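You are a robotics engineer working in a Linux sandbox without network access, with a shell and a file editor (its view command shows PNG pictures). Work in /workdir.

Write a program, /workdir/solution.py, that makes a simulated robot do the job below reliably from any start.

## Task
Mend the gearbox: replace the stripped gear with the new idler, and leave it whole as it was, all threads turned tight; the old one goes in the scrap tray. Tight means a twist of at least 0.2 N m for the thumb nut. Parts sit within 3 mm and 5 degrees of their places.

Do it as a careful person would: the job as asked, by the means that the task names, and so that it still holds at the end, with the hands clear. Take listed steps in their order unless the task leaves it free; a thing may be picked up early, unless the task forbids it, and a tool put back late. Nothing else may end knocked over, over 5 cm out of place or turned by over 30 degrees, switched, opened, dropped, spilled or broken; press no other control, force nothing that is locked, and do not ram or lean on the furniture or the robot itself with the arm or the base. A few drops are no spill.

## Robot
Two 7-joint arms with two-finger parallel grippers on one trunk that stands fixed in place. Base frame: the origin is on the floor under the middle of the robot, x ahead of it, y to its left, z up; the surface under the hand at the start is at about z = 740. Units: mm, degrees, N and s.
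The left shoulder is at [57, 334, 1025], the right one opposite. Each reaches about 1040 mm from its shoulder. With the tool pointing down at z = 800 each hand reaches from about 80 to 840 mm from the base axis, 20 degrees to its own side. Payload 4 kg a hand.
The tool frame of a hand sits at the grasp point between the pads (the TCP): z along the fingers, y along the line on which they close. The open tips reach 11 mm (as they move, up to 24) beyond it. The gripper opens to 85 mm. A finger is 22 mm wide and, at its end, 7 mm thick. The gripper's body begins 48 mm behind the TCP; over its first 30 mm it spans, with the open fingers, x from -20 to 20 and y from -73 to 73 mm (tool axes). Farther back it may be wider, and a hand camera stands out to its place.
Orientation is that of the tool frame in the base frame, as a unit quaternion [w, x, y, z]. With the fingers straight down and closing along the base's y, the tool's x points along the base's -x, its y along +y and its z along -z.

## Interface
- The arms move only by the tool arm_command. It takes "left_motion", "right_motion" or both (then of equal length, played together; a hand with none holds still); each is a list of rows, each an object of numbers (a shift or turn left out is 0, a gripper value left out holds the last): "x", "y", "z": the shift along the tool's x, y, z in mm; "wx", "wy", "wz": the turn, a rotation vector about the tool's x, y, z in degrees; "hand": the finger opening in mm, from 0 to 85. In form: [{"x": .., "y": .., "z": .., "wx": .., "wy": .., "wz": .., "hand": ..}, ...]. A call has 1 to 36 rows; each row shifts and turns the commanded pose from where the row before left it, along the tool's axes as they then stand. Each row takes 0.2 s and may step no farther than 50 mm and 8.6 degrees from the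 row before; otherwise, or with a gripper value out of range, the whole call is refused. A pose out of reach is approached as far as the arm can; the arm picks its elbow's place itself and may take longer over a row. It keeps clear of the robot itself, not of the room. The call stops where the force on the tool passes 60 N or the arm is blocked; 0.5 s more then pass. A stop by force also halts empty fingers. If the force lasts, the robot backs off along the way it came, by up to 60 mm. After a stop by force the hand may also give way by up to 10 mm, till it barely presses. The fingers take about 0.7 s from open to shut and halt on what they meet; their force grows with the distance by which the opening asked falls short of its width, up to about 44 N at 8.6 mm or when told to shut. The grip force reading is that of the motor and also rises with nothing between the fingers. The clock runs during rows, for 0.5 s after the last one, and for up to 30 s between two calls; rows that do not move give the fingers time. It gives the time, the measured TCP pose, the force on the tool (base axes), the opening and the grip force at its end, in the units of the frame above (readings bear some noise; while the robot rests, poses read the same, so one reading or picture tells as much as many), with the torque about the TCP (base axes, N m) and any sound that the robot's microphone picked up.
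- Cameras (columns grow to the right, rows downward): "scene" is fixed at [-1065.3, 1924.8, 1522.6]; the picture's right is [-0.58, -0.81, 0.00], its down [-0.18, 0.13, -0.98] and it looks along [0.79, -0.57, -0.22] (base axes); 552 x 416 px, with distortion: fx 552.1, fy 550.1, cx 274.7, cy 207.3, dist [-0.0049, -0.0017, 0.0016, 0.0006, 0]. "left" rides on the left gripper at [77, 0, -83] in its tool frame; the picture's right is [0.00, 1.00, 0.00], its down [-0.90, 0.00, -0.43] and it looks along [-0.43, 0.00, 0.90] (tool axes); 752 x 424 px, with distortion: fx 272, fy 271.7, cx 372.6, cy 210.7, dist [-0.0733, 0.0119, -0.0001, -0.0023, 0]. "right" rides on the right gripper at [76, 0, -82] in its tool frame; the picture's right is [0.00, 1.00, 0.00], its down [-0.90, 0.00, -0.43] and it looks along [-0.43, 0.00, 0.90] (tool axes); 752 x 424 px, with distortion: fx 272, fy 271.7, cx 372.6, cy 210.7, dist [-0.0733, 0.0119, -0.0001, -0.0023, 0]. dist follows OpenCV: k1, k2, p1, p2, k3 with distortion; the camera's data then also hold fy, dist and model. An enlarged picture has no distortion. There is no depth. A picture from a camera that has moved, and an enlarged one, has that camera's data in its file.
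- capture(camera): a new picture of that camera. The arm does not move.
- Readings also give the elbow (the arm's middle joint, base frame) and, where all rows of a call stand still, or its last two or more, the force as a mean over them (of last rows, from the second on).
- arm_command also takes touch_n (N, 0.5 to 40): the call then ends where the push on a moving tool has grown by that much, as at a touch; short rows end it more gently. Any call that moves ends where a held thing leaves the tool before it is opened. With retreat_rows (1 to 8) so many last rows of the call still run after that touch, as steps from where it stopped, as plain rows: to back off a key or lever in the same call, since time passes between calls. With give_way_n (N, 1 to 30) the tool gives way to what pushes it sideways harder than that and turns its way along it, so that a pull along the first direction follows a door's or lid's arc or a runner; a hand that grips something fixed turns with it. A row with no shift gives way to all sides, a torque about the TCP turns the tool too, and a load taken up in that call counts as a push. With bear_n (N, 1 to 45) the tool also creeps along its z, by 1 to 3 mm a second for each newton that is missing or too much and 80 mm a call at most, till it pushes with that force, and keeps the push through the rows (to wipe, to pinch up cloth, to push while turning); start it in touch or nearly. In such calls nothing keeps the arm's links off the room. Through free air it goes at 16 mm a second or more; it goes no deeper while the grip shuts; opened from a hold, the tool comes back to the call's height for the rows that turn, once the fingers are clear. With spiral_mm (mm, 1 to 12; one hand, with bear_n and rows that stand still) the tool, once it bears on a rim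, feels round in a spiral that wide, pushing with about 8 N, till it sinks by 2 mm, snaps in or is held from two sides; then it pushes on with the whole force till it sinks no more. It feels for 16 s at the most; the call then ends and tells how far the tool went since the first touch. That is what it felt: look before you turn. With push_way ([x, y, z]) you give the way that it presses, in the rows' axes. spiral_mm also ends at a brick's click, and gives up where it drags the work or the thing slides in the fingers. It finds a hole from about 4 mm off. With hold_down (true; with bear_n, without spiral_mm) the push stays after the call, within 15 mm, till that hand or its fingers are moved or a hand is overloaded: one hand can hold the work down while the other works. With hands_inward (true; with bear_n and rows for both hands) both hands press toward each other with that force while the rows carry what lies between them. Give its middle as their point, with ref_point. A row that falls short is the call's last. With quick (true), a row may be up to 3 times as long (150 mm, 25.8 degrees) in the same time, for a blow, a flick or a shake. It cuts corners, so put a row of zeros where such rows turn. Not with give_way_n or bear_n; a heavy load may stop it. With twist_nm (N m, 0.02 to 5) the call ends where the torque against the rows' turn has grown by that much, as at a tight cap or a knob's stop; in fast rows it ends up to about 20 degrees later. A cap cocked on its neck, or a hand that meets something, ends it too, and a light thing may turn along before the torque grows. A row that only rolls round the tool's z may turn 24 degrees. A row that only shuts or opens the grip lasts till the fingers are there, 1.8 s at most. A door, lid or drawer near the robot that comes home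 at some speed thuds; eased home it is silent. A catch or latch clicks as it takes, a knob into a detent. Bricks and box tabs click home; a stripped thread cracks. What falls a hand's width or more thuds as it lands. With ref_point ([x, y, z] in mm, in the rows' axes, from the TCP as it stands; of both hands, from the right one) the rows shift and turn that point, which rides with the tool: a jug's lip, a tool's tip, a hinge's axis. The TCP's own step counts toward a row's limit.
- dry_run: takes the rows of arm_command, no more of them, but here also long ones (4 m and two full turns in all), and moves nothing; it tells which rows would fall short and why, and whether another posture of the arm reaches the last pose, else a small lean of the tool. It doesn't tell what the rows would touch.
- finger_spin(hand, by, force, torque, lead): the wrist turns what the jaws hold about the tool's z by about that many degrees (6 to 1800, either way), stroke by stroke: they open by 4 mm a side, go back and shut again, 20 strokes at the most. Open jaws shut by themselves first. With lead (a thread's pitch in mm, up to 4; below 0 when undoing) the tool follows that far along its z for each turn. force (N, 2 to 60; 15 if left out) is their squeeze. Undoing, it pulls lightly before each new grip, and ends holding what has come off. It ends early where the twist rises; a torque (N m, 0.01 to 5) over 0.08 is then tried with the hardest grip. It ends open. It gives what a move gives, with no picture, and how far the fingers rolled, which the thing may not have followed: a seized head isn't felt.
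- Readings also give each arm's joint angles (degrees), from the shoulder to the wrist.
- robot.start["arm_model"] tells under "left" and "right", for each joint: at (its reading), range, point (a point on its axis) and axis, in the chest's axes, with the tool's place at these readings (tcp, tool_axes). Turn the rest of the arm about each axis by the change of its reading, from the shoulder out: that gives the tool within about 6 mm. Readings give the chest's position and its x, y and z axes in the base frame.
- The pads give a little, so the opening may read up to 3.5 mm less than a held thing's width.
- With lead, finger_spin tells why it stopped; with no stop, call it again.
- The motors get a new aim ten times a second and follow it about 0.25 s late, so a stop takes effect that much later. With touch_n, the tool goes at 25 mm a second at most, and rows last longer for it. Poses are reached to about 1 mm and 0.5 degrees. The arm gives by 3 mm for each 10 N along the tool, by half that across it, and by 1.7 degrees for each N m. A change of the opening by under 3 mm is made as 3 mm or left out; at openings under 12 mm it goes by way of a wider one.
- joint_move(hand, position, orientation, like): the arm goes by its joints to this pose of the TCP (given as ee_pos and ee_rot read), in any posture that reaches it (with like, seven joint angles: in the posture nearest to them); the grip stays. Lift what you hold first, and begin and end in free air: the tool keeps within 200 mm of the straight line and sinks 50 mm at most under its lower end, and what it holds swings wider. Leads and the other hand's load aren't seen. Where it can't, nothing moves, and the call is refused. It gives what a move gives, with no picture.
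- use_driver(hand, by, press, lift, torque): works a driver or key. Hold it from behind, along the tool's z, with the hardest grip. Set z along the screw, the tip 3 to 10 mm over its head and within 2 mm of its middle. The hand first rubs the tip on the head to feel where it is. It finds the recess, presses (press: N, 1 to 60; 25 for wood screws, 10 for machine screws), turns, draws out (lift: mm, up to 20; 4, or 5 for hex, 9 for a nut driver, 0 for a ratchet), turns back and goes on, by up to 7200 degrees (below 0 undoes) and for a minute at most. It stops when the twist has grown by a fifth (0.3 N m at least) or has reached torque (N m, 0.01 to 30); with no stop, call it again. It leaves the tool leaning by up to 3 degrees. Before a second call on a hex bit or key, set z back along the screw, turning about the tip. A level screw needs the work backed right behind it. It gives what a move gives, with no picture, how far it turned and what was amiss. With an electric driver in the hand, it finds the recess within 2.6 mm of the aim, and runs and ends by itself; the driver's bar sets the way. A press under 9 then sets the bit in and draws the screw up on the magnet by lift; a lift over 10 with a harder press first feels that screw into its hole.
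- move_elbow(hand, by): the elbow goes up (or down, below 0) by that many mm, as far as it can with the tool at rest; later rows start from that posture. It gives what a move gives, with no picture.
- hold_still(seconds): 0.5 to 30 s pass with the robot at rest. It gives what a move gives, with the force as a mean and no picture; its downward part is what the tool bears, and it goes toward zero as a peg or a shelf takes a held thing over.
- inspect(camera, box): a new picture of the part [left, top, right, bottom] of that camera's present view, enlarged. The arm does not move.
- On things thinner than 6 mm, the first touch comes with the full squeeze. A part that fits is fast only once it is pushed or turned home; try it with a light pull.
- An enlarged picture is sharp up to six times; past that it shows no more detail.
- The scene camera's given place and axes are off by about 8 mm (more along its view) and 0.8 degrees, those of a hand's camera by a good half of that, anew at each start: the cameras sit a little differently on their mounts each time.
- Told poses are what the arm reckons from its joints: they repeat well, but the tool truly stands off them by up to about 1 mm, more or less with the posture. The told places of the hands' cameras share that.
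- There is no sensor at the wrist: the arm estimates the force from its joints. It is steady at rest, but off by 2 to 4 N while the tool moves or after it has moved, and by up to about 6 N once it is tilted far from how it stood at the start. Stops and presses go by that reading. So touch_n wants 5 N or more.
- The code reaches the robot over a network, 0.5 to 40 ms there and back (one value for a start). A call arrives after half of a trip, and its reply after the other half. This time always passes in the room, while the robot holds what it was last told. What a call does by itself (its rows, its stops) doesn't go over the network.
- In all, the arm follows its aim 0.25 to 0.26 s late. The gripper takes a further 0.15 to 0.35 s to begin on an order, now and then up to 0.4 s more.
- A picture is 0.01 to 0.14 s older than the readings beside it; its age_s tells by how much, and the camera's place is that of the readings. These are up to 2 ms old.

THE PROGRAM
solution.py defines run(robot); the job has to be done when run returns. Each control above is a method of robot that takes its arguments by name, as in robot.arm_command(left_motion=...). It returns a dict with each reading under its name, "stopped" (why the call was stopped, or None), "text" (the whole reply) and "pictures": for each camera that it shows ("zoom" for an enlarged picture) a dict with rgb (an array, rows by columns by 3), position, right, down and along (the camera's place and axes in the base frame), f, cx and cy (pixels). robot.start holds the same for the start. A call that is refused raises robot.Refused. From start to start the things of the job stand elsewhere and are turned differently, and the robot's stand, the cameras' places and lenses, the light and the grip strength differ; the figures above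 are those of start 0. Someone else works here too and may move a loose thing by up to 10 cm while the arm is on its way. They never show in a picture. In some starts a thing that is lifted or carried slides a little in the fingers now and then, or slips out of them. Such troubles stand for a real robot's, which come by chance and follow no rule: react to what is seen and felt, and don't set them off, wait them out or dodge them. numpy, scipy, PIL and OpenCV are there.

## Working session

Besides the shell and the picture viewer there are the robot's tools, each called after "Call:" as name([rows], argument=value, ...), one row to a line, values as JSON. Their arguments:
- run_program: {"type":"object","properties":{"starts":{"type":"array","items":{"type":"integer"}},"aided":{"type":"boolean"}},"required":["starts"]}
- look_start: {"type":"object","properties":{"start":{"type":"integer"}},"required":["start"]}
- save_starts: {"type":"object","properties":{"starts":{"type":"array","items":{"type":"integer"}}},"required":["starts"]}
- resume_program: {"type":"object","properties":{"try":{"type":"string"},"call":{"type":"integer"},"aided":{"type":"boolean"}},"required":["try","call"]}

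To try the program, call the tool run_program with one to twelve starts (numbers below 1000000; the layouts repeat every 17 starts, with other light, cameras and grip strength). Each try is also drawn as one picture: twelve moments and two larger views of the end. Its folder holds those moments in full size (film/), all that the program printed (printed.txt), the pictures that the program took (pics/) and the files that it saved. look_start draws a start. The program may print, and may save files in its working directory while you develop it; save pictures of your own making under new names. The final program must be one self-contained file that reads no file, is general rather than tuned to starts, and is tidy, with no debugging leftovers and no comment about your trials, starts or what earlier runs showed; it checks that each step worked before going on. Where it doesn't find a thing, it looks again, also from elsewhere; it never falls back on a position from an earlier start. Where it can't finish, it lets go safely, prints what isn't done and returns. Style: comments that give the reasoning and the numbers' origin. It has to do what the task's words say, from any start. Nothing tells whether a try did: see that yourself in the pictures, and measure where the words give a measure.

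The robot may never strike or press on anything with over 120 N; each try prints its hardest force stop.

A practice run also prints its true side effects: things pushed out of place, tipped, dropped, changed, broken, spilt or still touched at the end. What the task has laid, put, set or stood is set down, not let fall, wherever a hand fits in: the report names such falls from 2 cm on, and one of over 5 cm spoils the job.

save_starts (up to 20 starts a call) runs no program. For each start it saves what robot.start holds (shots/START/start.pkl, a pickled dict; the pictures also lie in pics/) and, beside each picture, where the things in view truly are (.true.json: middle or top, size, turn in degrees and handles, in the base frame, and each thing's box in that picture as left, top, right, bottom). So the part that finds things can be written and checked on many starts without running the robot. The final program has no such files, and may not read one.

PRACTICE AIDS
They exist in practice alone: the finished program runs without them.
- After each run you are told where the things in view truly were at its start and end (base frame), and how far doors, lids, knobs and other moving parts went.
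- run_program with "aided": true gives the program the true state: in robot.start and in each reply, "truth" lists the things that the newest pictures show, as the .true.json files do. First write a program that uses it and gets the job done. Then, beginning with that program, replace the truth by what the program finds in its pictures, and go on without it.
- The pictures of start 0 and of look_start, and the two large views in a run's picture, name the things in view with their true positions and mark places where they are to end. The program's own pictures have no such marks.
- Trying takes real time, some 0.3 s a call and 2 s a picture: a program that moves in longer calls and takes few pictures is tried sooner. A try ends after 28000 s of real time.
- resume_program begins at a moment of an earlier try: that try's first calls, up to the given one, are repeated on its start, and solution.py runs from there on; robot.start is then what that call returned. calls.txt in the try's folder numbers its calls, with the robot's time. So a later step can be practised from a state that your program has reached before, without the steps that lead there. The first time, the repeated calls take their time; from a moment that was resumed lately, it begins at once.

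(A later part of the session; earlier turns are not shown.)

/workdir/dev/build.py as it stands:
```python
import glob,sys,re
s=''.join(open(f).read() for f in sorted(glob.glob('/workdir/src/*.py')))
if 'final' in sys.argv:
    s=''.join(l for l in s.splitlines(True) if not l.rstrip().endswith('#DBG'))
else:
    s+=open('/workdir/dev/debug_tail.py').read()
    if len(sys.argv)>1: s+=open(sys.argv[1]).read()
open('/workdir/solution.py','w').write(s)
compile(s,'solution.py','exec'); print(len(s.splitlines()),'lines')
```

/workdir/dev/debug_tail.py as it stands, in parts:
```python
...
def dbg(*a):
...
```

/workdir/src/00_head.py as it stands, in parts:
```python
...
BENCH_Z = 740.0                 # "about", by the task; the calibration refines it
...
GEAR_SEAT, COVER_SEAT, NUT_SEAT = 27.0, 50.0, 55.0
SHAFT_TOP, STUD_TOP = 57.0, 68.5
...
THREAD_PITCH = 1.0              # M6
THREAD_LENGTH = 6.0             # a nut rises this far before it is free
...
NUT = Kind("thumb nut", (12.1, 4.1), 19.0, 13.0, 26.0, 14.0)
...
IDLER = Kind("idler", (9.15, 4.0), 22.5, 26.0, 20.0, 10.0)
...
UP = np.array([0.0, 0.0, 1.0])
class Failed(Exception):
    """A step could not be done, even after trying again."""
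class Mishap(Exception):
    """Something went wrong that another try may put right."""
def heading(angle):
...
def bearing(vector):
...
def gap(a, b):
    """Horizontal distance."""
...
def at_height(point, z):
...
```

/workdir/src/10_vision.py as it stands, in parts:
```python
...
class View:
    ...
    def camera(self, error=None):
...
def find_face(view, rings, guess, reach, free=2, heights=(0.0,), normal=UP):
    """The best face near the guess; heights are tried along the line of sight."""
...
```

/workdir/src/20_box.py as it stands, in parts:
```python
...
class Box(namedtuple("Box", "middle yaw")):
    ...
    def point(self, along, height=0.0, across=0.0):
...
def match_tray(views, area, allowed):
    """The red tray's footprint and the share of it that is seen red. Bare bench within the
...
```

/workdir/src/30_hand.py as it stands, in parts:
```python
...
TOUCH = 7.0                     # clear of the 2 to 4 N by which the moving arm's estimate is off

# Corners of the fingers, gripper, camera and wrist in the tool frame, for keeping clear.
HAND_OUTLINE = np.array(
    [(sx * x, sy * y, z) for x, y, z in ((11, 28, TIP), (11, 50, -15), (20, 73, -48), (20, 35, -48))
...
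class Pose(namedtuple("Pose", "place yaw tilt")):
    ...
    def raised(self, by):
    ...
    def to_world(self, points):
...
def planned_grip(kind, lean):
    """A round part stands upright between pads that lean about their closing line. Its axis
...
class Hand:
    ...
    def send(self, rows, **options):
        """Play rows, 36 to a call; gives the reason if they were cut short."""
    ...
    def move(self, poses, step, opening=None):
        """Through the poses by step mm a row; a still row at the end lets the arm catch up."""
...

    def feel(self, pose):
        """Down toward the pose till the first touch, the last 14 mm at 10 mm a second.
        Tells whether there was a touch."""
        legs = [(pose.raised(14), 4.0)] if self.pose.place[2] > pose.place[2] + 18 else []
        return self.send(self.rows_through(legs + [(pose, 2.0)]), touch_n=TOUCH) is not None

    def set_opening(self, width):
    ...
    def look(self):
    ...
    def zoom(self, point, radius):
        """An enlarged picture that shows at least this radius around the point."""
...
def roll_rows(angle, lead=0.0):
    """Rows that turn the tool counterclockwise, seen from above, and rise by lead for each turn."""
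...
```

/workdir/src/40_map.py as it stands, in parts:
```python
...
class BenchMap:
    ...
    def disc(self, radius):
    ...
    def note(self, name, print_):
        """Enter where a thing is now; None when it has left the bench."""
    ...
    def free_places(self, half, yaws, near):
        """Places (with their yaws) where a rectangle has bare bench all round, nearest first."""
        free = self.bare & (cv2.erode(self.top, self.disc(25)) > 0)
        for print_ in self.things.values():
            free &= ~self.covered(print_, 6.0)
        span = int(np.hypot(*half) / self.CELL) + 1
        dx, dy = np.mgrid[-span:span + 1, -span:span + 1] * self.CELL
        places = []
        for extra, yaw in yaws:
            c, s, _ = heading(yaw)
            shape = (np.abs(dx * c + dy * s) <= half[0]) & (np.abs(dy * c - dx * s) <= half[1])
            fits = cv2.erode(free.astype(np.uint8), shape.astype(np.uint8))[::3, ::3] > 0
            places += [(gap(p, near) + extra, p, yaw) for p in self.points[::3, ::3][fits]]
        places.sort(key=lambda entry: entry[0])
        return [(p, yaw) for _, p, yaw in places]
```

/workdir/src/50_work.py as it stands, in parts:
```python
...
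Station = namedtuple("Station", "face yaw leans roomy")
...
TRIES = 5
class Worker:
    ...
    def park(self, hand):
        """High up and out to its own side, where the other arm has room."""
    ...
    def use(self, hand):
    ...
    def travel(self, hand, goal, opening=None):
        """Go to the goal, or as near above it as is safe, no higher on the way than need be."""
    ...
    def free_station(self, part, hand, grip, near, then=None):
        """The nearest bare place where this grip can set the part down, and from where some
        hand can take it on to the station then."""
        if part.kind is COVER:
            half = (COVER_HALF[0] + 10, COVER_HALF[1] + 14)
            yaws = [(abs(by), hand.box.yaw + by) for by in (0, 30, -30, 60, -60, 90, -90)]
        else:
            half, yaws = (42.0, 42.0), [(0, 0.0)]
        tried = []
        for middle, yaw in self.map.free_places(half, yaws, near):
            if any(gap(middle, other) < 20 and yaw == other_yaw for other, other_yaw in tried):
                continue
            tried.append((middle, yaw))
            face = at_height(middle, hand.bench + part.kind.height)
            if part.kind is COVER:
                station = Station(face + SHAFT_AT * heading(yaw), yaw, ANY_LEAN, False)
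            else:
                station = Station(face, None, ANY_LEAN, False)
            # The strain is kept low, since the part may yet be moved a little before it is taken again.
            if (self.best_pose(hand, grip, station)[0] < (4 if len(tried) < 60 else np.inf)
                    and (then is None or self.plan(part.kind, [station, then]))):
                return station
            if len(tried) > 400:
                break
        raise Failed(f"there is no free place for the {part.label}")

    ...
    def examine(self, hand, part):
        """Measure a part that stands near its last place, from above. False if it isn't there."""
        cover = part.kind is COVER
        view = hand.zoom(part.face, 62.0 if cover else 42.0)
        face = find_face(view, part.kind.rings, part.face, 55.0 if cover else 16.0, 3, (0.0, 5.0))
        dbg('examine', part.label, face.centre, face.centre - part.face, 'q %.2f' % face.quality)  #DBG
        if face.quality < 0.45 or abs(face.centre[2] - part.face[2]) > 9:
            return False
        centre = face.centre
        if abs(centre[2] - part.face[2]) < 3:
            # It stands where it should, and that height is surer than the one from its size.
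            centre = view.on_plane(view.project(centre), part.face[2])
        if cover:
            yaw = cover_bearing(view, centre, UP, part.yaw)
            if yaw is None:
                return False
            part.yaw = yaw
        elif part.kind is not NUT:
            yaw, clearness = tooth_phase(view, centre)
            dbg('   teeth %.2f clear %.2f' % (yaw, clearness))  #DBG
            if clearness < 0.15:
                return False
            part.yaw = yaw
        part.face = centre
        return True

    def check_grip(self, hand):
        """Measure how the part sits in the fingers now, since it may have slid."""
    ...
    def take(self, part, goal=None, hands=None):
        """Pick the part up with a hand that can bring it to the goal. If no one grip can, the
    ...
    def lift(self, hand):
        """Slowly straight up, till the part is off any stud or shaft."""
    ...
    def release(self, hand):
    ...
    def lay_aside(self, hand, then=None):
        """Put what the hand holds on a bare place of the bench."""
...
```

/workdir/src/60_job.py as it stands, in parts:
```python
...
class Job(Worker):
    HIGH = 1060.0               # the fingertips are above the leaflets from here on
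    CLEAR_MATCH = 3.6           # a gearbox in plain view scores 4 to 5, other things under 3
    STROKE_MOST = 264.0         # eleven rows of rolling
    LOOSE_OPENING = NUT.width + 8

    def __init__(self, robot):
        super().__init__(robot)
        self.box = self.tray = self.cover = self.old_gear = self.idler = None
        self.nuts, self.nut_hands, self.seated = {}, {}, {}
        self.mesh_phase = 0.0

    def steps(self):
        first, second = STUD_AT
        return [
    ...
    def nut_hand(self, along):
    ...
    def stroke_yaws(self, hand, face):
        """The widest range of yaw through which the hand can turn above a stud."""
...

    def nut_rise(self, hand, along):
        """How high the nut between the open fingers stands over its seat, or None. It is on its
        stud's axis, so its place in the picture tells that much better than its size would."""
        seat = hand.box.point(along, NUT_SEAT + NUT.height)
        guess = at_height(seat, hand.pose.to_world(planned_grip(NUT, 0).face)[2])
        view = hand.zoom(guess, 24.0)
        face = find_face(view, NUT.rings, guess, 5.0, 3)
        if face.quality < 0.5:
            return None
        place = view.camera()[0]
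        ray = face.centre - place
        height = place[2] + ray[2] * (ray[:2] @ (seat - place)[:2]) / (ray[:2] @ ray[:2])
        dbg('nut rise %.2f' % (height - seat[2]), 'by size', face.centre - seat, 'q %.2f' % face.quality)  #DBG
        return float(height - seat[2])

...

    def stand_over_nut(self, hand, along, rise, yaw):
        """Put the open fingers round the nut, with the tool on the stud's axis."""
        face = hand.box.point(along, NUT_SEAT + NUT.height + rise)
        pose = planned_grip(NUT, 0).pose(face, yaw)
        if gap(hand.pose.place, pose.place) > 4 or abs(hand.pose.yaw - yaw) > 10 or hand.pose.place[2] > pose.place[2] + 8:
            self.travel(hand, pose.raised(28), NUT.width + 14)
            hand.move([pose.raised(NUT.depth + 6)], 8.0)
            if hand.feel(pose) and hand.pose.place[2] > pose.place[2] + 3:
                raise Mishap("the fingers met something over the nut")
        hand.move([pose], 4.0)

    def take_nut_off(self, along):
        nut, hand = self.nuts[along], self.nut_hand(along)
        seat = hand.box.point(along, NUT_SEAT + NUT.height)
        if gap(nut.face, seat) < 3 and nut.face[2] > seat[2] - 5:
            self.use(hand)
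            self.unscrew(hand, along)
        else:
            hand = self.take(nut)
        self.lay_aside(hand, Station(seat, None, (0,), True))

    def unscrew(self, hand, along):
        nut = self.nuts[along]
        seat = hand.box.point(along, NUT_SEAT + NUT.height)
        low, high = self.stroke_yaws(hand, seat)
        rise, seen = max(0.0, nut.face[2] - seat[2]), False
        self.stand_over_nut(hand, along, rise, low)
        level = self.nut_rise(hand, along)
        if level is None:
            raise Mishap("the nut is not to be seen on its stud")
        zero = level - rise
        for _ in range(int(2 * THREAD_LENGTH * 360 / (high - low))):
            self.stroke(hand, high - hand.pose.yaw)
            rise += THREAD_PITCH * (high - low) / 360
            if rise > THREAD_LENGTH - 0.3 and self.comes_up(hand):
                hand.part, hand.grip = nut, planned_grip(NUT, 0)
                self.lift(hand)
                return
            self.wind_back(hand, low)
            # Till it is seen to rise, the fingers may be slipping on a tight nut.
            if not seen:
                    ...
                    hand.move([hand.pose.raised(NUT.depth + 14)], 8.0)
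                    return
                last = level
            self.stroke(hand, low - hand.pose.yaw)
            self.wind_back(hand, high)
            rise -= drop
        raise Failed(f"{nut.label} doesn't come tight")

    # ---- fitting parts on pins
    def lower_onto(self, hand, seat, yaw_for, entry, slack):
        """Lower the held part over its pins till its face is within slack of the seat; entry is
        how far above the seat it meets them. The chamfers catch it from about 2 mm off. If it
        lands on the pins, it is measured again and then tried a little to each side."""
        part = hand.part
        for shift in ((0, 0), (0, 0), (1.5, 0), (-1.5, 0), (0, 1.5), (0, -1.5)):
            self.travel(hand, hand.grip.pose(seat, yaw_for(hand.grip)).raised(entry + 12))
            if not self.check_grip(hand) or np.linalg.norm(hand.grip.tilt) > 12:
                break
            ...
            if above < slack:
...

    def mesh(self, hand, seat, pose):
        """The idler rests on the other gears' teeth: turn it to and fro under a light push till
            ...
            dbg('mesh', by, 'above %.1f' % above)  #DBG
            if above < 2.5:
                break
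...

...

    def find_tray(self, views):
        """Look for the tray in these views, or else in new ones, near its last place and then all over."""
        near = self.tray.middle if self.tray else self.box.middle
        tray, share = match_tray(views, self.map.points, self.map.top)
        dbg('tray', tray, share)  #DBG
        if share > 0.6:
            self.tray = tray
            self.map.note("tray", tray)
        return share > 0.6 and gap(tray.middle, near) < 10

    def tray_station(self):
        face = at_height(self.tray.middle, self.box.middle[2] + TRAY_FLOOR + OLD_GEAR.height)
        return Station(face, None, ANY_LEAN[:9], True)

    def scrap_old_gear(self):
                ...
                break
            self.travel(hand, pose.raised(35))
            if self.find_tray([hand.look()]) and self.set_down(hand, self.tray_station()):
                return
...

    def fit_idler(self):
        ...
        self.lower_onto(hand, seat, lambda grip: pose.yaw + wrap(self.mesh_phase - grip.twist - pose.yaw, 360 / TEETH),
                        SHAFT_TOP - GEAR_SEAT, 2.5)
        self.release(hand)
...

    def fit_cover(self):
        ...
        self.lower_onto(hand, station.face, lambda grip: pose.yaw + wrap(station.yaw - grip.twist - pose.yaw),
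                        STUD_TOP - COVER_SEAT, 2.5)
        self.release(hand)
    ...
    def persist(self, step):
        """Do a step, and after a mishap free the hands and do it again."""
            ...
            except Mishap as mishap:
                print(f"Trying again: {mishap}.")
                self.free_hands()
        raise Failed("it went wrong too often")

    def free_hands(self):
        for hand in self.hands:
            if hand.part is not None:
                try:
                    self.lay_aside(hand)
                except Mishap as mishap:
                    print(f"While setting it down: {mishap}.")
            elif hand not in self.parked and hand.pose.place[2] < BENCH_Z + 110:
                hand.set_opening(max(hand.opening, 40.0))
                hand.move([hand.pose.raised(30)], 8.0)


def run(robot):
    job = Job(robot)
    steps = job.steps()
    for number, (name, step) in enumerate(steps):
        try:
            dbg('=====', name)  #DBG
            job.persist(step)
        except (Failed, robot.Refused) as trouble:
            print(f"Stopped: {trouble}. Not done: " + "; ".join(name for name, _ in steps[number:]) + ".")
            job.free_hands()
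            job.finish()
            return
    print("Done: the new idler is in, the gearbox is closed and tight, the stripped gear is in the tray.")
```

```bash
cd /workdir && cat > dev/ed.py <<'EOF'
def sub(f,a,b):
    f='/workdir/src/'+f; s=open(f).read(); assert s.count(a)>=1,(f,a); open(f,'w').write(s.replace(a,b))
def between(f,a,z,b):
    f='/workdir/src/'+f; s=open(f).read(); i=s.index(a); j=s.index(z,i) if z else len(s); open(f,'w').write(s[:i]+b+s[j:])
EOF
python3 - <<'EOF'
exec(open('/workdir/dev/ed.py').read())
sub('30_hand.py','''    def feel(self, pose):''','''    def feel(self, pose, force=TOUCH):''')
sub('30_hand.py','touch_n=TOUCH) is not None','touch_n=force) is not None')
sub('30_hand.py','''
# Corners of the fingers''','''NUDGE = 16.0                    # lets a chamfer push the arm aside by 1.5 mm, at 7 N a mm

# Corners of the fingers''')
sub('40_map.py','cv2.erode(self.top, self.disc(25))','cv2.erode(self.top, self.disc(16))')
sub('50_work.py','half, yaws = (42.0, 42.0), [(0, 0.0)]','half, yaws = (part.kind.radius + 20,) * 2, [(0, 0.0)]')
sub('50_work.py','''        tried = []
        for middle, yaw in self.map.free_places(half, yaws, near):''','''        # The robot's side is preferred: the part stays in reach there even if someone moves it.
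        tried = []
        for middle, yaw in self.map.free_places(half, yaws, near - 40 * heading(bearing(near))):''')
sub('50_work.py','''            # The strain is kept low, since the part may yet be moved a little before it is taken again.
''','')
sub('50_work.py','if abs(centre[2] - part.face[2]) < 3:','if abs(centre[2] - part.face[2]) < 5:')
between('60_job.py','    def nut_rise(','    # ---- fitting parts on pins','''    def stand_over_nut(self, hand, along, rise, yaw):
        """Put the open fingers round the nut, with the tool on the stud's axis."""
        pose = planned_grip(NUT, 0).pose(hand.box.point(along, NUT_SEAT + NUT.height + rise), yaw)
        now = hand.pose
        if gap(now.place, pose.place) > 5 or abs(now.yaw - yaw) > 10 or now.place[2] > pose.place[2] + 10:
            self.travel(hand, pose.raised(28), NUT.width + 14)
            hand.move([pose.raised(NUT.depth + 6)], 8.0)
            if hand.feel(pose) and hand.pose.place[2] > pose.place[2] + 3:
                raise Mishap("the fingers met something over the nut")
        hand.move([pose], 4.0)

    def nut_rise(self, hand, along):
        """How high the nut between the open fingers stands over its seat. Its size tells that,
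        and so does its place in the picture, since it is on the stud's axis."""
        seat = hand.box.point(along, NUT_SEAT + NUT.height)
        guess = at_height(seat, hand.pose.to_world(planned_grip(NUT, 0).face)[2])
        view = hand.zoom(guess, 26.0)
        face = find_face(view, NUT.rings, guess, 4.0, 3, (0.0, 4.0, -4.0))
        if face.quality < 0.5 or gap(face.centre, seat) > 3:
            raise Mishap("the nut is not to be seen on its stud")
        place = view.camera()[0]
        ray = face.centre - place
        on_axis = place[2] + ray[2] * (ray[:2] @ (seat - place)[:2]) / (ray[:2] @ ray[:2])
        dbg('nut rise %.2f' % ((on_axis + face.centre[2]) / 2 - seat[2]), 'by size', face.centre - seat, 'q %.2f' % face.quality)  #DBG
        return float((on_axis + face.centre[2]) / 2 - seat[2])

    def stroke(self, hand, yaw):
        """Shut on the nut and turn it till the tool has this yaw, following the thread."""
        stopped = hand.send([{"hand": 0.0}] + roll_rows(yaw - hand.pose.yaw, THREAD_PITCH))
        dbg('stroke', hand.pose.place, 'yaw %.0f' % hand.pose.yaw, 'w', hand.opening, hand.readings[hand.name + '_wrist_force'], hand.readings[hand.name + '_wrist_torque'][2], stopped or '')  #DBG
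        if stopped or abs(hand.opening - NUT.width) > 3.5:
            raise Mishap(f"the nut wasn't turned ({stopped or 'it is not between the fingers'})")

    def wind_back(self, hand, yaw):
        stopped = hand.send([{"hand": self.LOOSE_OPENING}] + roll_rows(yaw - hand.pose.yaw))
        if stopped:
            raise Mishap(f"turning the open hand back was cut short ({stopped})")

    def comes_up(self, hand):
        """A light pull: 4 mm up is 13 N on the arm's springs. Tells whether the nut follows."""
        before = hand.pose.place[2]
        hand.send([{"z": -2.0}] * 2 + [{}] * 2)
        dbg('pull %.1f' % (hand.pose.place[2] - before))  #DBG
        if hand.pose.place[2] - before > 2.2:
            return True
        hand.send([{"z": 2.0}] * 2)
        return False

    def is_on_stud(self, along):
        seat = self.box.point(along, NUT_SEAT + NUT.height)
        return gap(self.nuts[along].face, seat) < 4 and self.nuts[along].face[2] > seat[2] - 5

    def take_nut_off(self, along):
        nut, hand = self.nuts[along], self.nut_hand(along)
        if self.is_on_stud(along):
            self.unscrew(hand, along)
        else:
            hand = self.take(nut)
        self.lay_aside(hand, Station(hand.box.point(along, NUT_SEAT + NUT.height), None, (0,), True))

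    def unscrew(self, hand, along):
        """Turn the nut up its thread, stroke by stroke, and end holding it."""
        nut, seat = self.nuts[along], hand.box.point(along, NUT_SEAT + NUT.height)
        low, high = self.stroke_yaws(hand, seat)
        self.use(hand)
        self.stand_over_nut(hand, along, 0.0, low)
        rise = self.nut_rise(hand, along)
        self.seated.setdefault(along, rise)
        rise -= self.seated[along]
        while rise < THREAD_LENGTH + 2:
            self.stroke(hand, high)
            rise += THREAD_PITCH * (high - low) / 360
            if rise > THREAD_LENGTH and self.comes_up(hand):
                hand.part, hand.grip = nut, planned_grip(NUT, 0)
                self.lift(hand)
                return
            self.wind_back(hand, low)
            self.stand_over_nut(hand, along, min(rise, THREAD_LENGTH), low)
        raise Mishap(f"{nut.label} is still on its thread")

    def fit_nut(self, along):
        nut, hand = self.nuts[along], self.nut_hand(along)
        seat = hand.box.point(along, NUT_SEAT + NUT.height)
        low, high = self.stroke_yaws(hand, seat)
        if not self.is_on_stud(along):
            self.take(nut, Station(seat, None, (0,), True), [hand])
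            self.start_thread(hand, along, low, high)
        self.tighten(hand, along, low, high)

    def start_thread(self, hand, along, low, high):
        """Lower the nut onto the stud and turn it about its own axis till a pull shows it fast."""
        nut, start = hand.part, hand.box.point(along, NUT_SEAT + NUT.height + THREAD_LENGTH)
        self.lower_onto(hand, start, lambda grip: high, STUD_TOP - NUT_SEAT - THREAD_LENGTH)
        # 1.5 mm on the arm's springs is a push of 5 N, which keeps the threads in touch.
        face = hand.pose.to_world(hand.grip.face) - 1.5 * UP
        drop = THREAD_PITCH * (high - low) / 360
        stopped = hand.move([hand.grip.pose(face - share * drop * UP, high + share * (low - high))
                             for share in np.linspace(0, 1, int((high - low) / 8) + 1)], 2.0)
        hand.send([{"z": -1.5}])
        if stopped or self.comes_up(hand):
            self.lift(hand)
            raise Mishap(f"{nut.label} didn't take the thread")
        hand.part, nut.face = None, start - drop * UP
        self.wind_back(hand, high)

    def tighten(self, hand, along, low, high):
        """Turn the nut down till the fingers, with their whole force, slip on it. That takes
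        0.3 to 0.5 N m, more than the 0.2 asked for and too little to harm the thread.
        The arm's torque estimate is too coarse to show this, so the camera does: the nut is as
        low as it was at first, and further turning doesn't lower it. Heights repeat to about
        0.15 mm, so they are compared over more than a millimetre of thread."""
        nut, seat = self.nuts[along], hand.box.point(along, NUT_SEAT + NUT.height)
        drop = THREAD_PITCH * (high - low) / 360
        self.use(hand)
        self.stand_over_nut(hand, along, nut.face[2] - seat[2], high)
        rise = self.nut_rise(hand, along) - self.seated[along]
        for _ in range(TRIES):
            strokes = max(int(round(rise / drop)), int(np.ceil(1.1 / drop)))
            for done in range(1, strokes + 1):
                self.stroke(hand, low)
                self.wind_back(hand, high)
                self.stand_over_nut(hand, along, max(rise - done * drop, drop / 2), high)
            before, rise = rise, self.nut_rise(hand, along) - self.seated[along]
            nut.face = seat + max(rise, 0.0) * UP
            if before - rise < strokes * drop / 2 and before < 2:
                if rise > 1.2:
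                    break
                hand.move([hand.pose.raised(NUT.depth + 14)], 8.0)
                return
        raise Failed(f"{nut.label} doesn't go down to its seat")

''')
between('60_job.py','    def lower_onto(','    def mesh(','''    def lower_onto(self, hand, seat, yaw_for, entry):
        """Lower the held part over its pins till its face is at the seat; entry is how far above
        the seat it meets them. The chamfers catch it from about 1.5 mm off. If it lands on the
        pins, it is measured again and then tried a little to each side."""
        part = hand.part
        for shift in ((0, 0), (0, 0), (1.5, 0), (-1.5, 0), (0, 1.5), (0, -1.5)):
            self.travel(hand, hand.grip.pose(seat, yaw_for(hand.grip)).raised(entry + 12))
            if not self.check_grip(hand) or np.linalg.norm(hand.grip.tilt) > 12:
                break
            pose = hand.grip.pose(seat + [*shift, 0], yaw_for(hand.grip))
            # Two short legs: the second takes out what the joints' friction left of the first.
            hand.move([pose.raised(entry + 8)], 6.0)
            hand.move([pose.raised(entry + 4)], 4.0)
            for force in (TOUCH, NUDGE, NUDGE):
                off = hand.pose.place - pose.place  #DBG
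                hand.feel(hand.pose._replace(place=at_height(hand.pose.place, pose.place[2] - 6)), force)
                above = hand.pose.place[2] - pose.place[2]
                dbg('lowered', part.label, force, 'above %.1f' % above, 'off before', off[:2], 'after', (hand.pose.place - pose.place)[:2], 'yaw off %.1f' % (hand.pose.yaw - pose.yaw))  #DBG
                if part.kind is IDLER and self.SEATED < above < entry - 10:
                    above = self.mesh(hand, seat, pose)
                if above < self.SEATED:
                    return
            self.lift(hand)
        raise Mishap(f"the {part.label} doesn't go down to its seat")

''')
sub('60_job.py','if above < 2.5:','if above < self.SEATED:')
sub('60_job.py','SHAFT_TOP - GEAR_SEAT, 2.5)','SHAFT_TOP - GEAR_SEAT)')
sub('60_job.py','STUD_TOP - COVER_SEAT, 2.5)','STUD_TOP - COVER_SEAT)')
sub('60_job.py','''    LOOSE_OPENING = NUT.width + 8
''','''    LOOSE_OPENING = NUT.width + 8
    SEATED = 3.0                # heights are good to 1.5 mm; a part that is caught stands 6 mm high or more
''')
sub('60_job.py','self.nuts, self.nut_hands, self.seated = {}, {}, {}','self.nuts, self.seated = {}, {}')
between('60_job.py','    def find_tray(','    def tray_station(','''    def find_tray(self, views):
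        """Bring the tray's place up to date. Tells whether it is still where it was thought to be.
        The fingers and what they hold may hide half of it."""
        last = self.tray
        tray, share = match_tray(views, self.map.points, self.map.top) if views else (None, 0.0)
        dbg('tray', tray, share)  #DBG
        if share > 0.35:
            self.tray = tray
            self.map.note("tray", tray)
        return share > 0.35 and last is not None and gap(tray.middle, last.middle) < 12

''')
sub('60_job.py','''            self.travel(hand, pose.raised(35))
            if self.find_tray([hand.look()]) and''','''            self.travel(hand, pose.raised(40))
            if self.find_tray([hand.look()]) and''')
between('60_job.py','    def free_hands(',None,'''    def free_hands(self):
        for hand in self.hands:
            if hand.part is not None:
                try:
                    self.lay_aside(hand)
                except Mishap as mishap:
                    print(f"While setting it down: {mishap}.")
            elif hand not in self.parked and hand.pose.place[2] < BENCH_Z + 110:
                hand.set_opening(max(hand.opening, 40.0))
                hand.move([hand.pose.raised(30)], 8.0)

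    def give_up(self):
        """Leave nothing in the hands and nothing touched, as far as that can be done."""
        def let_go():
            for hand in self.hands:
                if hand.part is not None:
                    hand.feel(hand.pose.raised(-120))
                    self.release(hand)

        for action in (self.free_hands, let_go, *(lambda h=hand: self.park(h) for hand in self.hands)):
            try:
                action()
            except (Failed, Mishap, self.hands[0].robot.Refused) as trouble:
                print(f"While clearing up: {trouble}.")


def run(robot):
    job = Job(robot)
    steps = job.steps()
    for number, (name, step) in enumerate(steps):
        try:
            dbg('=====', name)  #DBG
            job.persist(step)
        except (Failed, robot.Refused) as trouble:
            print(f"Stopped: {trouble}. Not done: " + "; ".join(name for name, _ in steps[number:]) + ".")
            job.give_up()
            return
    print("Done: the new idler is in, the gearbox is closed and tight, the stripped gear is in the tray.")
''')
sub('60_job.py','''                print(f"Trying again: {mishap}.")
''','''                print(f"Trying again: {mishap}.")
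                dbg('MISHAP', mishap)  #DBG
''')
EOF
python3 dev/build.py
```

```text
1626 lines
```

Call:
run_program(starts=[1,3,5,7,8,9,10,15])

```text
start 1: the program ran to its end; ended at 738 s after 296 calls; force stops 0; side effects: none; picture: runs/013_start1/film.png
truly, at the start (base frame, mm): output gear middle [630.0, -72.0, 778.0], turned -90.0 degrees; idler middle [724.0, 110.0, 751.0], turned -145.0 degrees; gearbox cover middle [630.0, -35.0, 799.0], turned -90.0 degrees; thumb nut middle [630.0, 49.0, 805.0], turned -90.0 degrees; thumb nut middle [630.0, -119.0, 805.0], turned -90.0 degrees; stripped gear middle [630.0, -22.0, 778.0], turned -83.0 degrees; steer scrap top [640.0, -255.0, 744.0], turned -90.0 degrees; scrap tray middle [640.0, -255.0, 752.0], turned -90.0 degrees; drive shoe middle [570.0, 335.0, 759.0], turned -90.0 degrees; sampler barrel middle [655.0, 305.0, 780.0], turned -90.0 degrees
truly, at the end (base frame, mm): output gear middle [630.0, -72.0, 778.0], turned -90.0 degrees; idler middle [630.0, -22.0, 778.0], turned -157.0 degrees; gearbox cover middle [630.0, -35.0, 799.0], turned -90.0 degrees; thumb nut middle [630.0, 49.0, 805.0], turned -50.0 degrees; thumb nut middle [630.0, -119.0, 805.0], turned 111.0 degrees; stripped gear middle [640.0, -260.0, 755.0], turned -116.0 degrees; steer scrap top [640.0, -255.0, 744.0], turned -90.0 degrees; drive shoe middle [570.0, 335.0, 759.0], turned -90.0 degrees
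Trying again: the thumb nut slipped out of the fingers.
Trying again: the nut is not to be seen on its stud.
Done: the new idler is in, the gearbox is closed and tight, the stripped gear is in the tray.
time 738.1 calls 296 cpu 13

start 3: the program ran to its end; ended at 694 s after 259 calls; force stops 0; side effects: none; picture: runs/013_start3/film.png
truly, at the start (base frame, mm): output gear middle [680.0, 28.0, 778.0], turned -90.0 degrees; idler middle [584.0, 131.0, 751.0], turned -134.0 degrees; gearbox cover middle [680.0, 65.0, 799.0], turned -90.0 degrees; thumb nut middle [680.0, 149.0, 805.0], turned -90.0 degrees; thumb nut middle [680.0, -19.0, 805.0], turned -90.0 degrees; stripped gear middle [680.0, 79.0, 778.0], turned -83.0 degrees; steer scrap top [690.0, -155.0, 744.0], turned -90.0 degrees; drive shoe middle [620.0, 435.0, 759.0], turned -90.0 degrees; sampler barrel middle [705.0, 405.0, 780.0], turned -90.0 degrees; scrap tray middle [690.0, -155.0, 752.0], turned -90.0 degrees
truly, at the end (base frame, mm): output gear middle [680.0, 28.0, 778.0], turned -90.0 degrees; idler middle [680.0, 78.0, 778.0], turned 158.0 degrees; gearbox cover middle [680.0, 65.0, 799.0], turned -90.0 degrees; thumb nut middle [680.0, 149.0, 805.0], turned 122.0 degrees; thumb nut middle [680.0, -19.0, 805.0], turned 21.0 degrees; stripped gear middle [686.0, -151.0, 755.0], turned -112.0 degrees; steer scrap top [690.0, -155.0, 744.0], turned -90.0 degrees; drive shoe middle [620.0, 435.0, 759.0], turned -90.0 degrees
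Done: the new idler is in, the gearbox is closed and tight, the stripped gear is in the tray.
time 693.7 calls 259 cpu 13

start 5: the program ran to its end; ended at 314 s after 119 calls; force stops 0; side effects: none; picture: runs/013_start5/film.png
truly, at the start (base frame, mm): output gear middle [630.0, -72.0, 778.0], turned -90.0 degrees; idler middle [725.0, -50.0, 751.0], turned 11.0 degrees; gearbox cover middle [630.0, -35.0, 799.0], turned -90.0 degrees; thumb nut middle [630.0, 49.0, 805.0], turned -90.0 degrees; thumb nut middle [630.0, -119.0, 805.0], turned -90.0 degrees; stripped gear middle [630.0, -22.0, 778.0], turned -83.0 degrees; steer scrap top [640.0, -255.0, 744.0], turned -90.0 degrees; scrap tray middle [640.0, -255.0, 752.0], turned -90.0 degrees; drive shoe middle [570.0, 335.0, 759.0], turned -90.0 degrees; sampler barrel middle [655.0, 305.0, 780.0], turned -90.0 degrees
truly, at the end (base frame, mm): output gear middle [630.0, -72.0, 778.0], turned -90.0 degrees; idler middle [725.0, -50.0, 751.0], turned 11.0 degrees; gearbox cover middle [630.0, -35.0, 799.0], turned -90.0 degrees; thumb nut middle [589.0, 136.0, 749.0], turned -39.0 degrees; thumb nut middle [609.0, -177.0, 753.0], turned 89.0 degrees; stripped gear middle [630.0, -22.0, 778.0], turned -83.0 degrees; steer scrap top [640.0, -255.0, 744.0], turned -90.0 degrees; drive shoe middle [570.0, 335.0, 759.0], turned -90.0 degrees
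Trying again: the thumb nut slipped out of the fingers.
Stopped: the thumb nut 2 is nowhere to be found within reach. Not done: take the second thumb nut off; take the cover off; put the stripped gear in the scrap tray; fit the new idler; put the cover back; screw the first thumb nut tight; screw the second thumb nut tight; check the result and take the hands away.
time 314.4 calls 119 cpu 11

start 7: the program ran to its end; ended at 661 s after 258 calls; force stops 0; side effects: none; picture: runs/013_start7/film.png
truly, at the start (base frame, mm): output gear middle [630.0, -122.0, 778.0], turned -90.0 degrees; idler middle [542.0, -159.0, 751.0], turned 67.0 degrees; gearbox cover middle [630.0, -85.0, 799.0], turned -90.0 degrees; thumb nut middle [630.0, -1.0, 805.0], turned -90.0 degrees; thumb nut middle [630.0, -169.0, 805.0], turned -90.0 degrees; stripped gear middle [630.0, -72.0, 778.0], turned -83.0 degrees; steer scrap top [730.0, -25.0, 744.0], turned -73.0 degrees; drive shoe middle [570.0, 285.0, 759.0], turned -90.0 degrees; sampler barrel middle [655.0, 255.0, 780.0], turned -90.0 degrees; scrap tray middle [730.0, -25.0, 752.0], turned -73.0 degrees
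truly, at the end (base frame, mm): output gear middle [630.0, -122.0, 778.0], turned -90.0 degrees; idler middle [630.0, -72.0, 778.0], turned 68.0 degrees; gearbox cover middle [630.0, -86.0, 799.0], turned -90.0 degrees; thumb nut middle [630.0, -1.0, 805.0], turned 120.0 degrees; thumb nut middle [630.0, -169.0, 805.0], turned 6.0 degrees; stripped gear middle [732.0, -24.0, 755.0], turned -68.0 degrees; steer scrap top [730.0, -25.0, 744.0], turned -73.0 degrees
Done: the new idler is in, the gearbox is closed and tight, the stripped gear is in the tray.
time 660.5 calls 258 cpu 13

start 8: the program ran to its end; ended at 724 s after 284 calls; force stops 0; side effects: none; picture: runs/013_start8/film.png
truly, at the start (base frame, mm): output gear middle [578.0, 70.0, 778.0], turned -180.0 degrees; idler middle [837.0, 10.0, 751.0], turned 63.0 degrees; gearbox cover middle [615.0, 70.0, 799.0], turned -180.0 degrees; thumb nut middle [699.0, 70.0, 805.0], turned -180.0 degrees; thumb nut middle [531.0, 70.0, 805.0], turned -180.0 degrees; stripped gear middle [628.0, 70.0, 778.0], turned -172.0 degrees; steer scrap top [611.0, -28.0, 744.0], turned -167.0 degrees; leaflet middle [624.0, -259.0, 873.0], turned 178.0 degrees; scrap tray middle [611.0, -28.0, 752.0], turned -167.0 degrees
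truly, at the end (base frame, mm): output gear middle [578.0, 70.0, 778.0], turned -180.0 degrees; idler middle [628.0, 70.0, 778.0], turned -83.0 degrees; gearbox cover middle [615.0, 71.0, 799.0], turned 180.0 degrees; thumb nut middle [699.0, 70.0, 805.0], turned 31.0 degrees; thumb nut middle [531.0, 70.0, 805.0], turned 21.0 degrees; stripped gear middle [611.0, -29.0, 755.0], turned 174.0 degrees; steer scrap top [611.0, -28.0, 744.0], turned -167.0 degrees
Trying again: the left arm didn't get where it was going (None).
Trying again: the left arm didn't get where it was going (None).
Trying again: the left arm didn't get where it was going (None).
Trying again: the left arm didn't get where it was going (None).
Done: the new idler is in, the gearbox is closed and tight, the stripped gear is in the tray.
time 724.4 calls 284 cpu 13

start 9: the program ran to its end; ended at 686 s after 264 calls; force stops 0; side effects: none; picture: runs/013_start9/film.png
truly, at the start (base frame, mm): output gear middle [630.0, -122.0, 778.0], turned -90.0 degrees; idler middle [741.0, 28.0, 751.0], turned -137.0 degrees; gearbox cover middle [630.0, -85.0, 799.0], turned -90.0 degrees; thumb nut middle [630.0, -1.0, 805.0], turned -90.0 degrees; thumb nut middle [630.0, -169.0, 805.0], turned -90.0 degrees; stripped gear middle [630.0, -72.0, 778.0], turned -83.0 degrees; steer scrap top [640.0, -305.0, 744.0], turned -90.0 degrees; sampler barrel middle [655.0, 255.0, 780.0], turned -90.0 degrees; drive shoe middle [570.0, 285.0, 759.0], turned -90.0 degrees; scrap tray middle [640.0, -305.0, 752.0], turned -90.0 degrees
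truly, at the end (base frame, mm): output gear middle [630.0, -122.0, 778.0], turned -90.0 degrees; idler middle [630.0, -72.0, 778.0], turned -142.0 degrees; gearbox cover middle [630.0, -85.0, 799.0], turned -90.0 degrees; thumb nut middle [630.0, -1.0, 805.0], turned 118.0 degrees; thumb nut middle [630.0, -169.0, 805.0], turned 9.0 degrees; stripped gear middle [640.0, -304.0, 755.0], turned -97.0 degrees; steer scrap top [640.0, -305.0, 744.0], turned -90.0 degrees
Done: the new idler is in, the gearbox is closed and tight, the stripped gear is in the tray.
time 685.7 calls 264 cpu 13

start 10: the program ran to its end; ended at 714 s after 265 calls; force stops 0; side effects: none; picture: runs/013_start10/film.png
truly, at the start (base frame, mm): output gear middle [680.0, 78.0, 778.0], turned -90.0 degrees; idler middle [766.0, 289.0, 751.0], turned 171.0 degrees; gearbox cover middle [680.0, 115.0, 799.0], turned -90.0 degrees; thumb nut middle [680.0, 199.0, 805.0], turned -90.0 degrees; thumb nut middle [680.0, 31.0, 805.0], turned -90.0 degrees; stripped gear middle [680.0, 128.0, 778.0], turned -83.0 degrees; steer scrap top [690.0, -105.0, 744.0], turned -90.0 degrees; scrap tray middle [690.0, -105.0, 752.0], turned -90.0 degrees; drive shoe middle [620.0, 485.0, 759.0], turned -90.0 degrees; sampler barrel middle [705.0, 455.0, 780.0], turned -90.0 degrees
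truly, at the end (base frame, mm): output gear middle [680.0, 78.0, 778.0], turned -90.0 degrees; idler middle [680.0, 128.0, 778.0], turned 158.0 degrees; gearbox cover middle [680.0, 114.0, 799.0], turned -90.0 degrees; thumb nut middle [680.0, 199.0, 805.0], turned -134.0 degrees; thumb nut middle [680.0, 31.0, 805.0], turned 107.0 degrees; stripped gear middle [688.0, -108.0, 755.0], turned -112.0 degrees; steer scrap top [690.0, -105.0, 744.0], turned -90.0 degrees
Done: the new idler is in, the gearbox is closed and tight, the stripped gear is in the tray.
time 714.3 calls 265 cpu 14

start 15: the program ran to its end; ended at 675 s after 256 calls; force stops 0; side effects: none; picture: runs/013_start15/film.png
truly, at the start (base frame, mm): output gear middle [578.0, -30.0, 778.0], turned -180.0 degrees; idler middle [676.0, 44.0, 751.0], turned -18.0 degrees; gearbox cover middle [615.0, -30.0, 799.0], turned -180.0 degrees; thumb nut middle [699.0, -30.0, 805.0], turned -180.0 degrees; thumb nut middle [531.0, -30.0, 805.0], turned -180.0 degrees; stripped gear middle [629.0, -30.0, 778.0], turned -172.0 degrees; steer scrap top [395.0, -40.0, 744.0], turned -180.0 degrees; leaflet middle [560.0, -338.0, 873.0], turned 171.0 degrees; scrap tray middle [395.0, -40.0, 752.0], turned -180.0 degrees
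truly, at the end (base frame, mm): output gear middle [578.0, -30.0, 778.0], turned -180.0 degrees; idler middle [629.0, -30.0, 778.0], turned -128.0 degrees; gearbox cover middle [615.0, -30.0, 799.0], turned 180.0 degrees; thumb nut middle [699.0, -30.0, 805.0], turned 33.0 degrees; thumb nut middle [531.0, -30.0, 805.0], turned 22.0 degrees; stripped gear middle [384.0, -40.0, 755.0], turned -173.0 degrees; steer scrap top [395.0, -40.0, 744.0], turned -180.0 degrees; leaflet middle [560.0, -338.0, 873.0], turned 171.0 degrees
Done: the new idler is in, the gearbox is closed and tight, the stripped gear is in the tray.
time 675.3 calls 256 cpu 12
```

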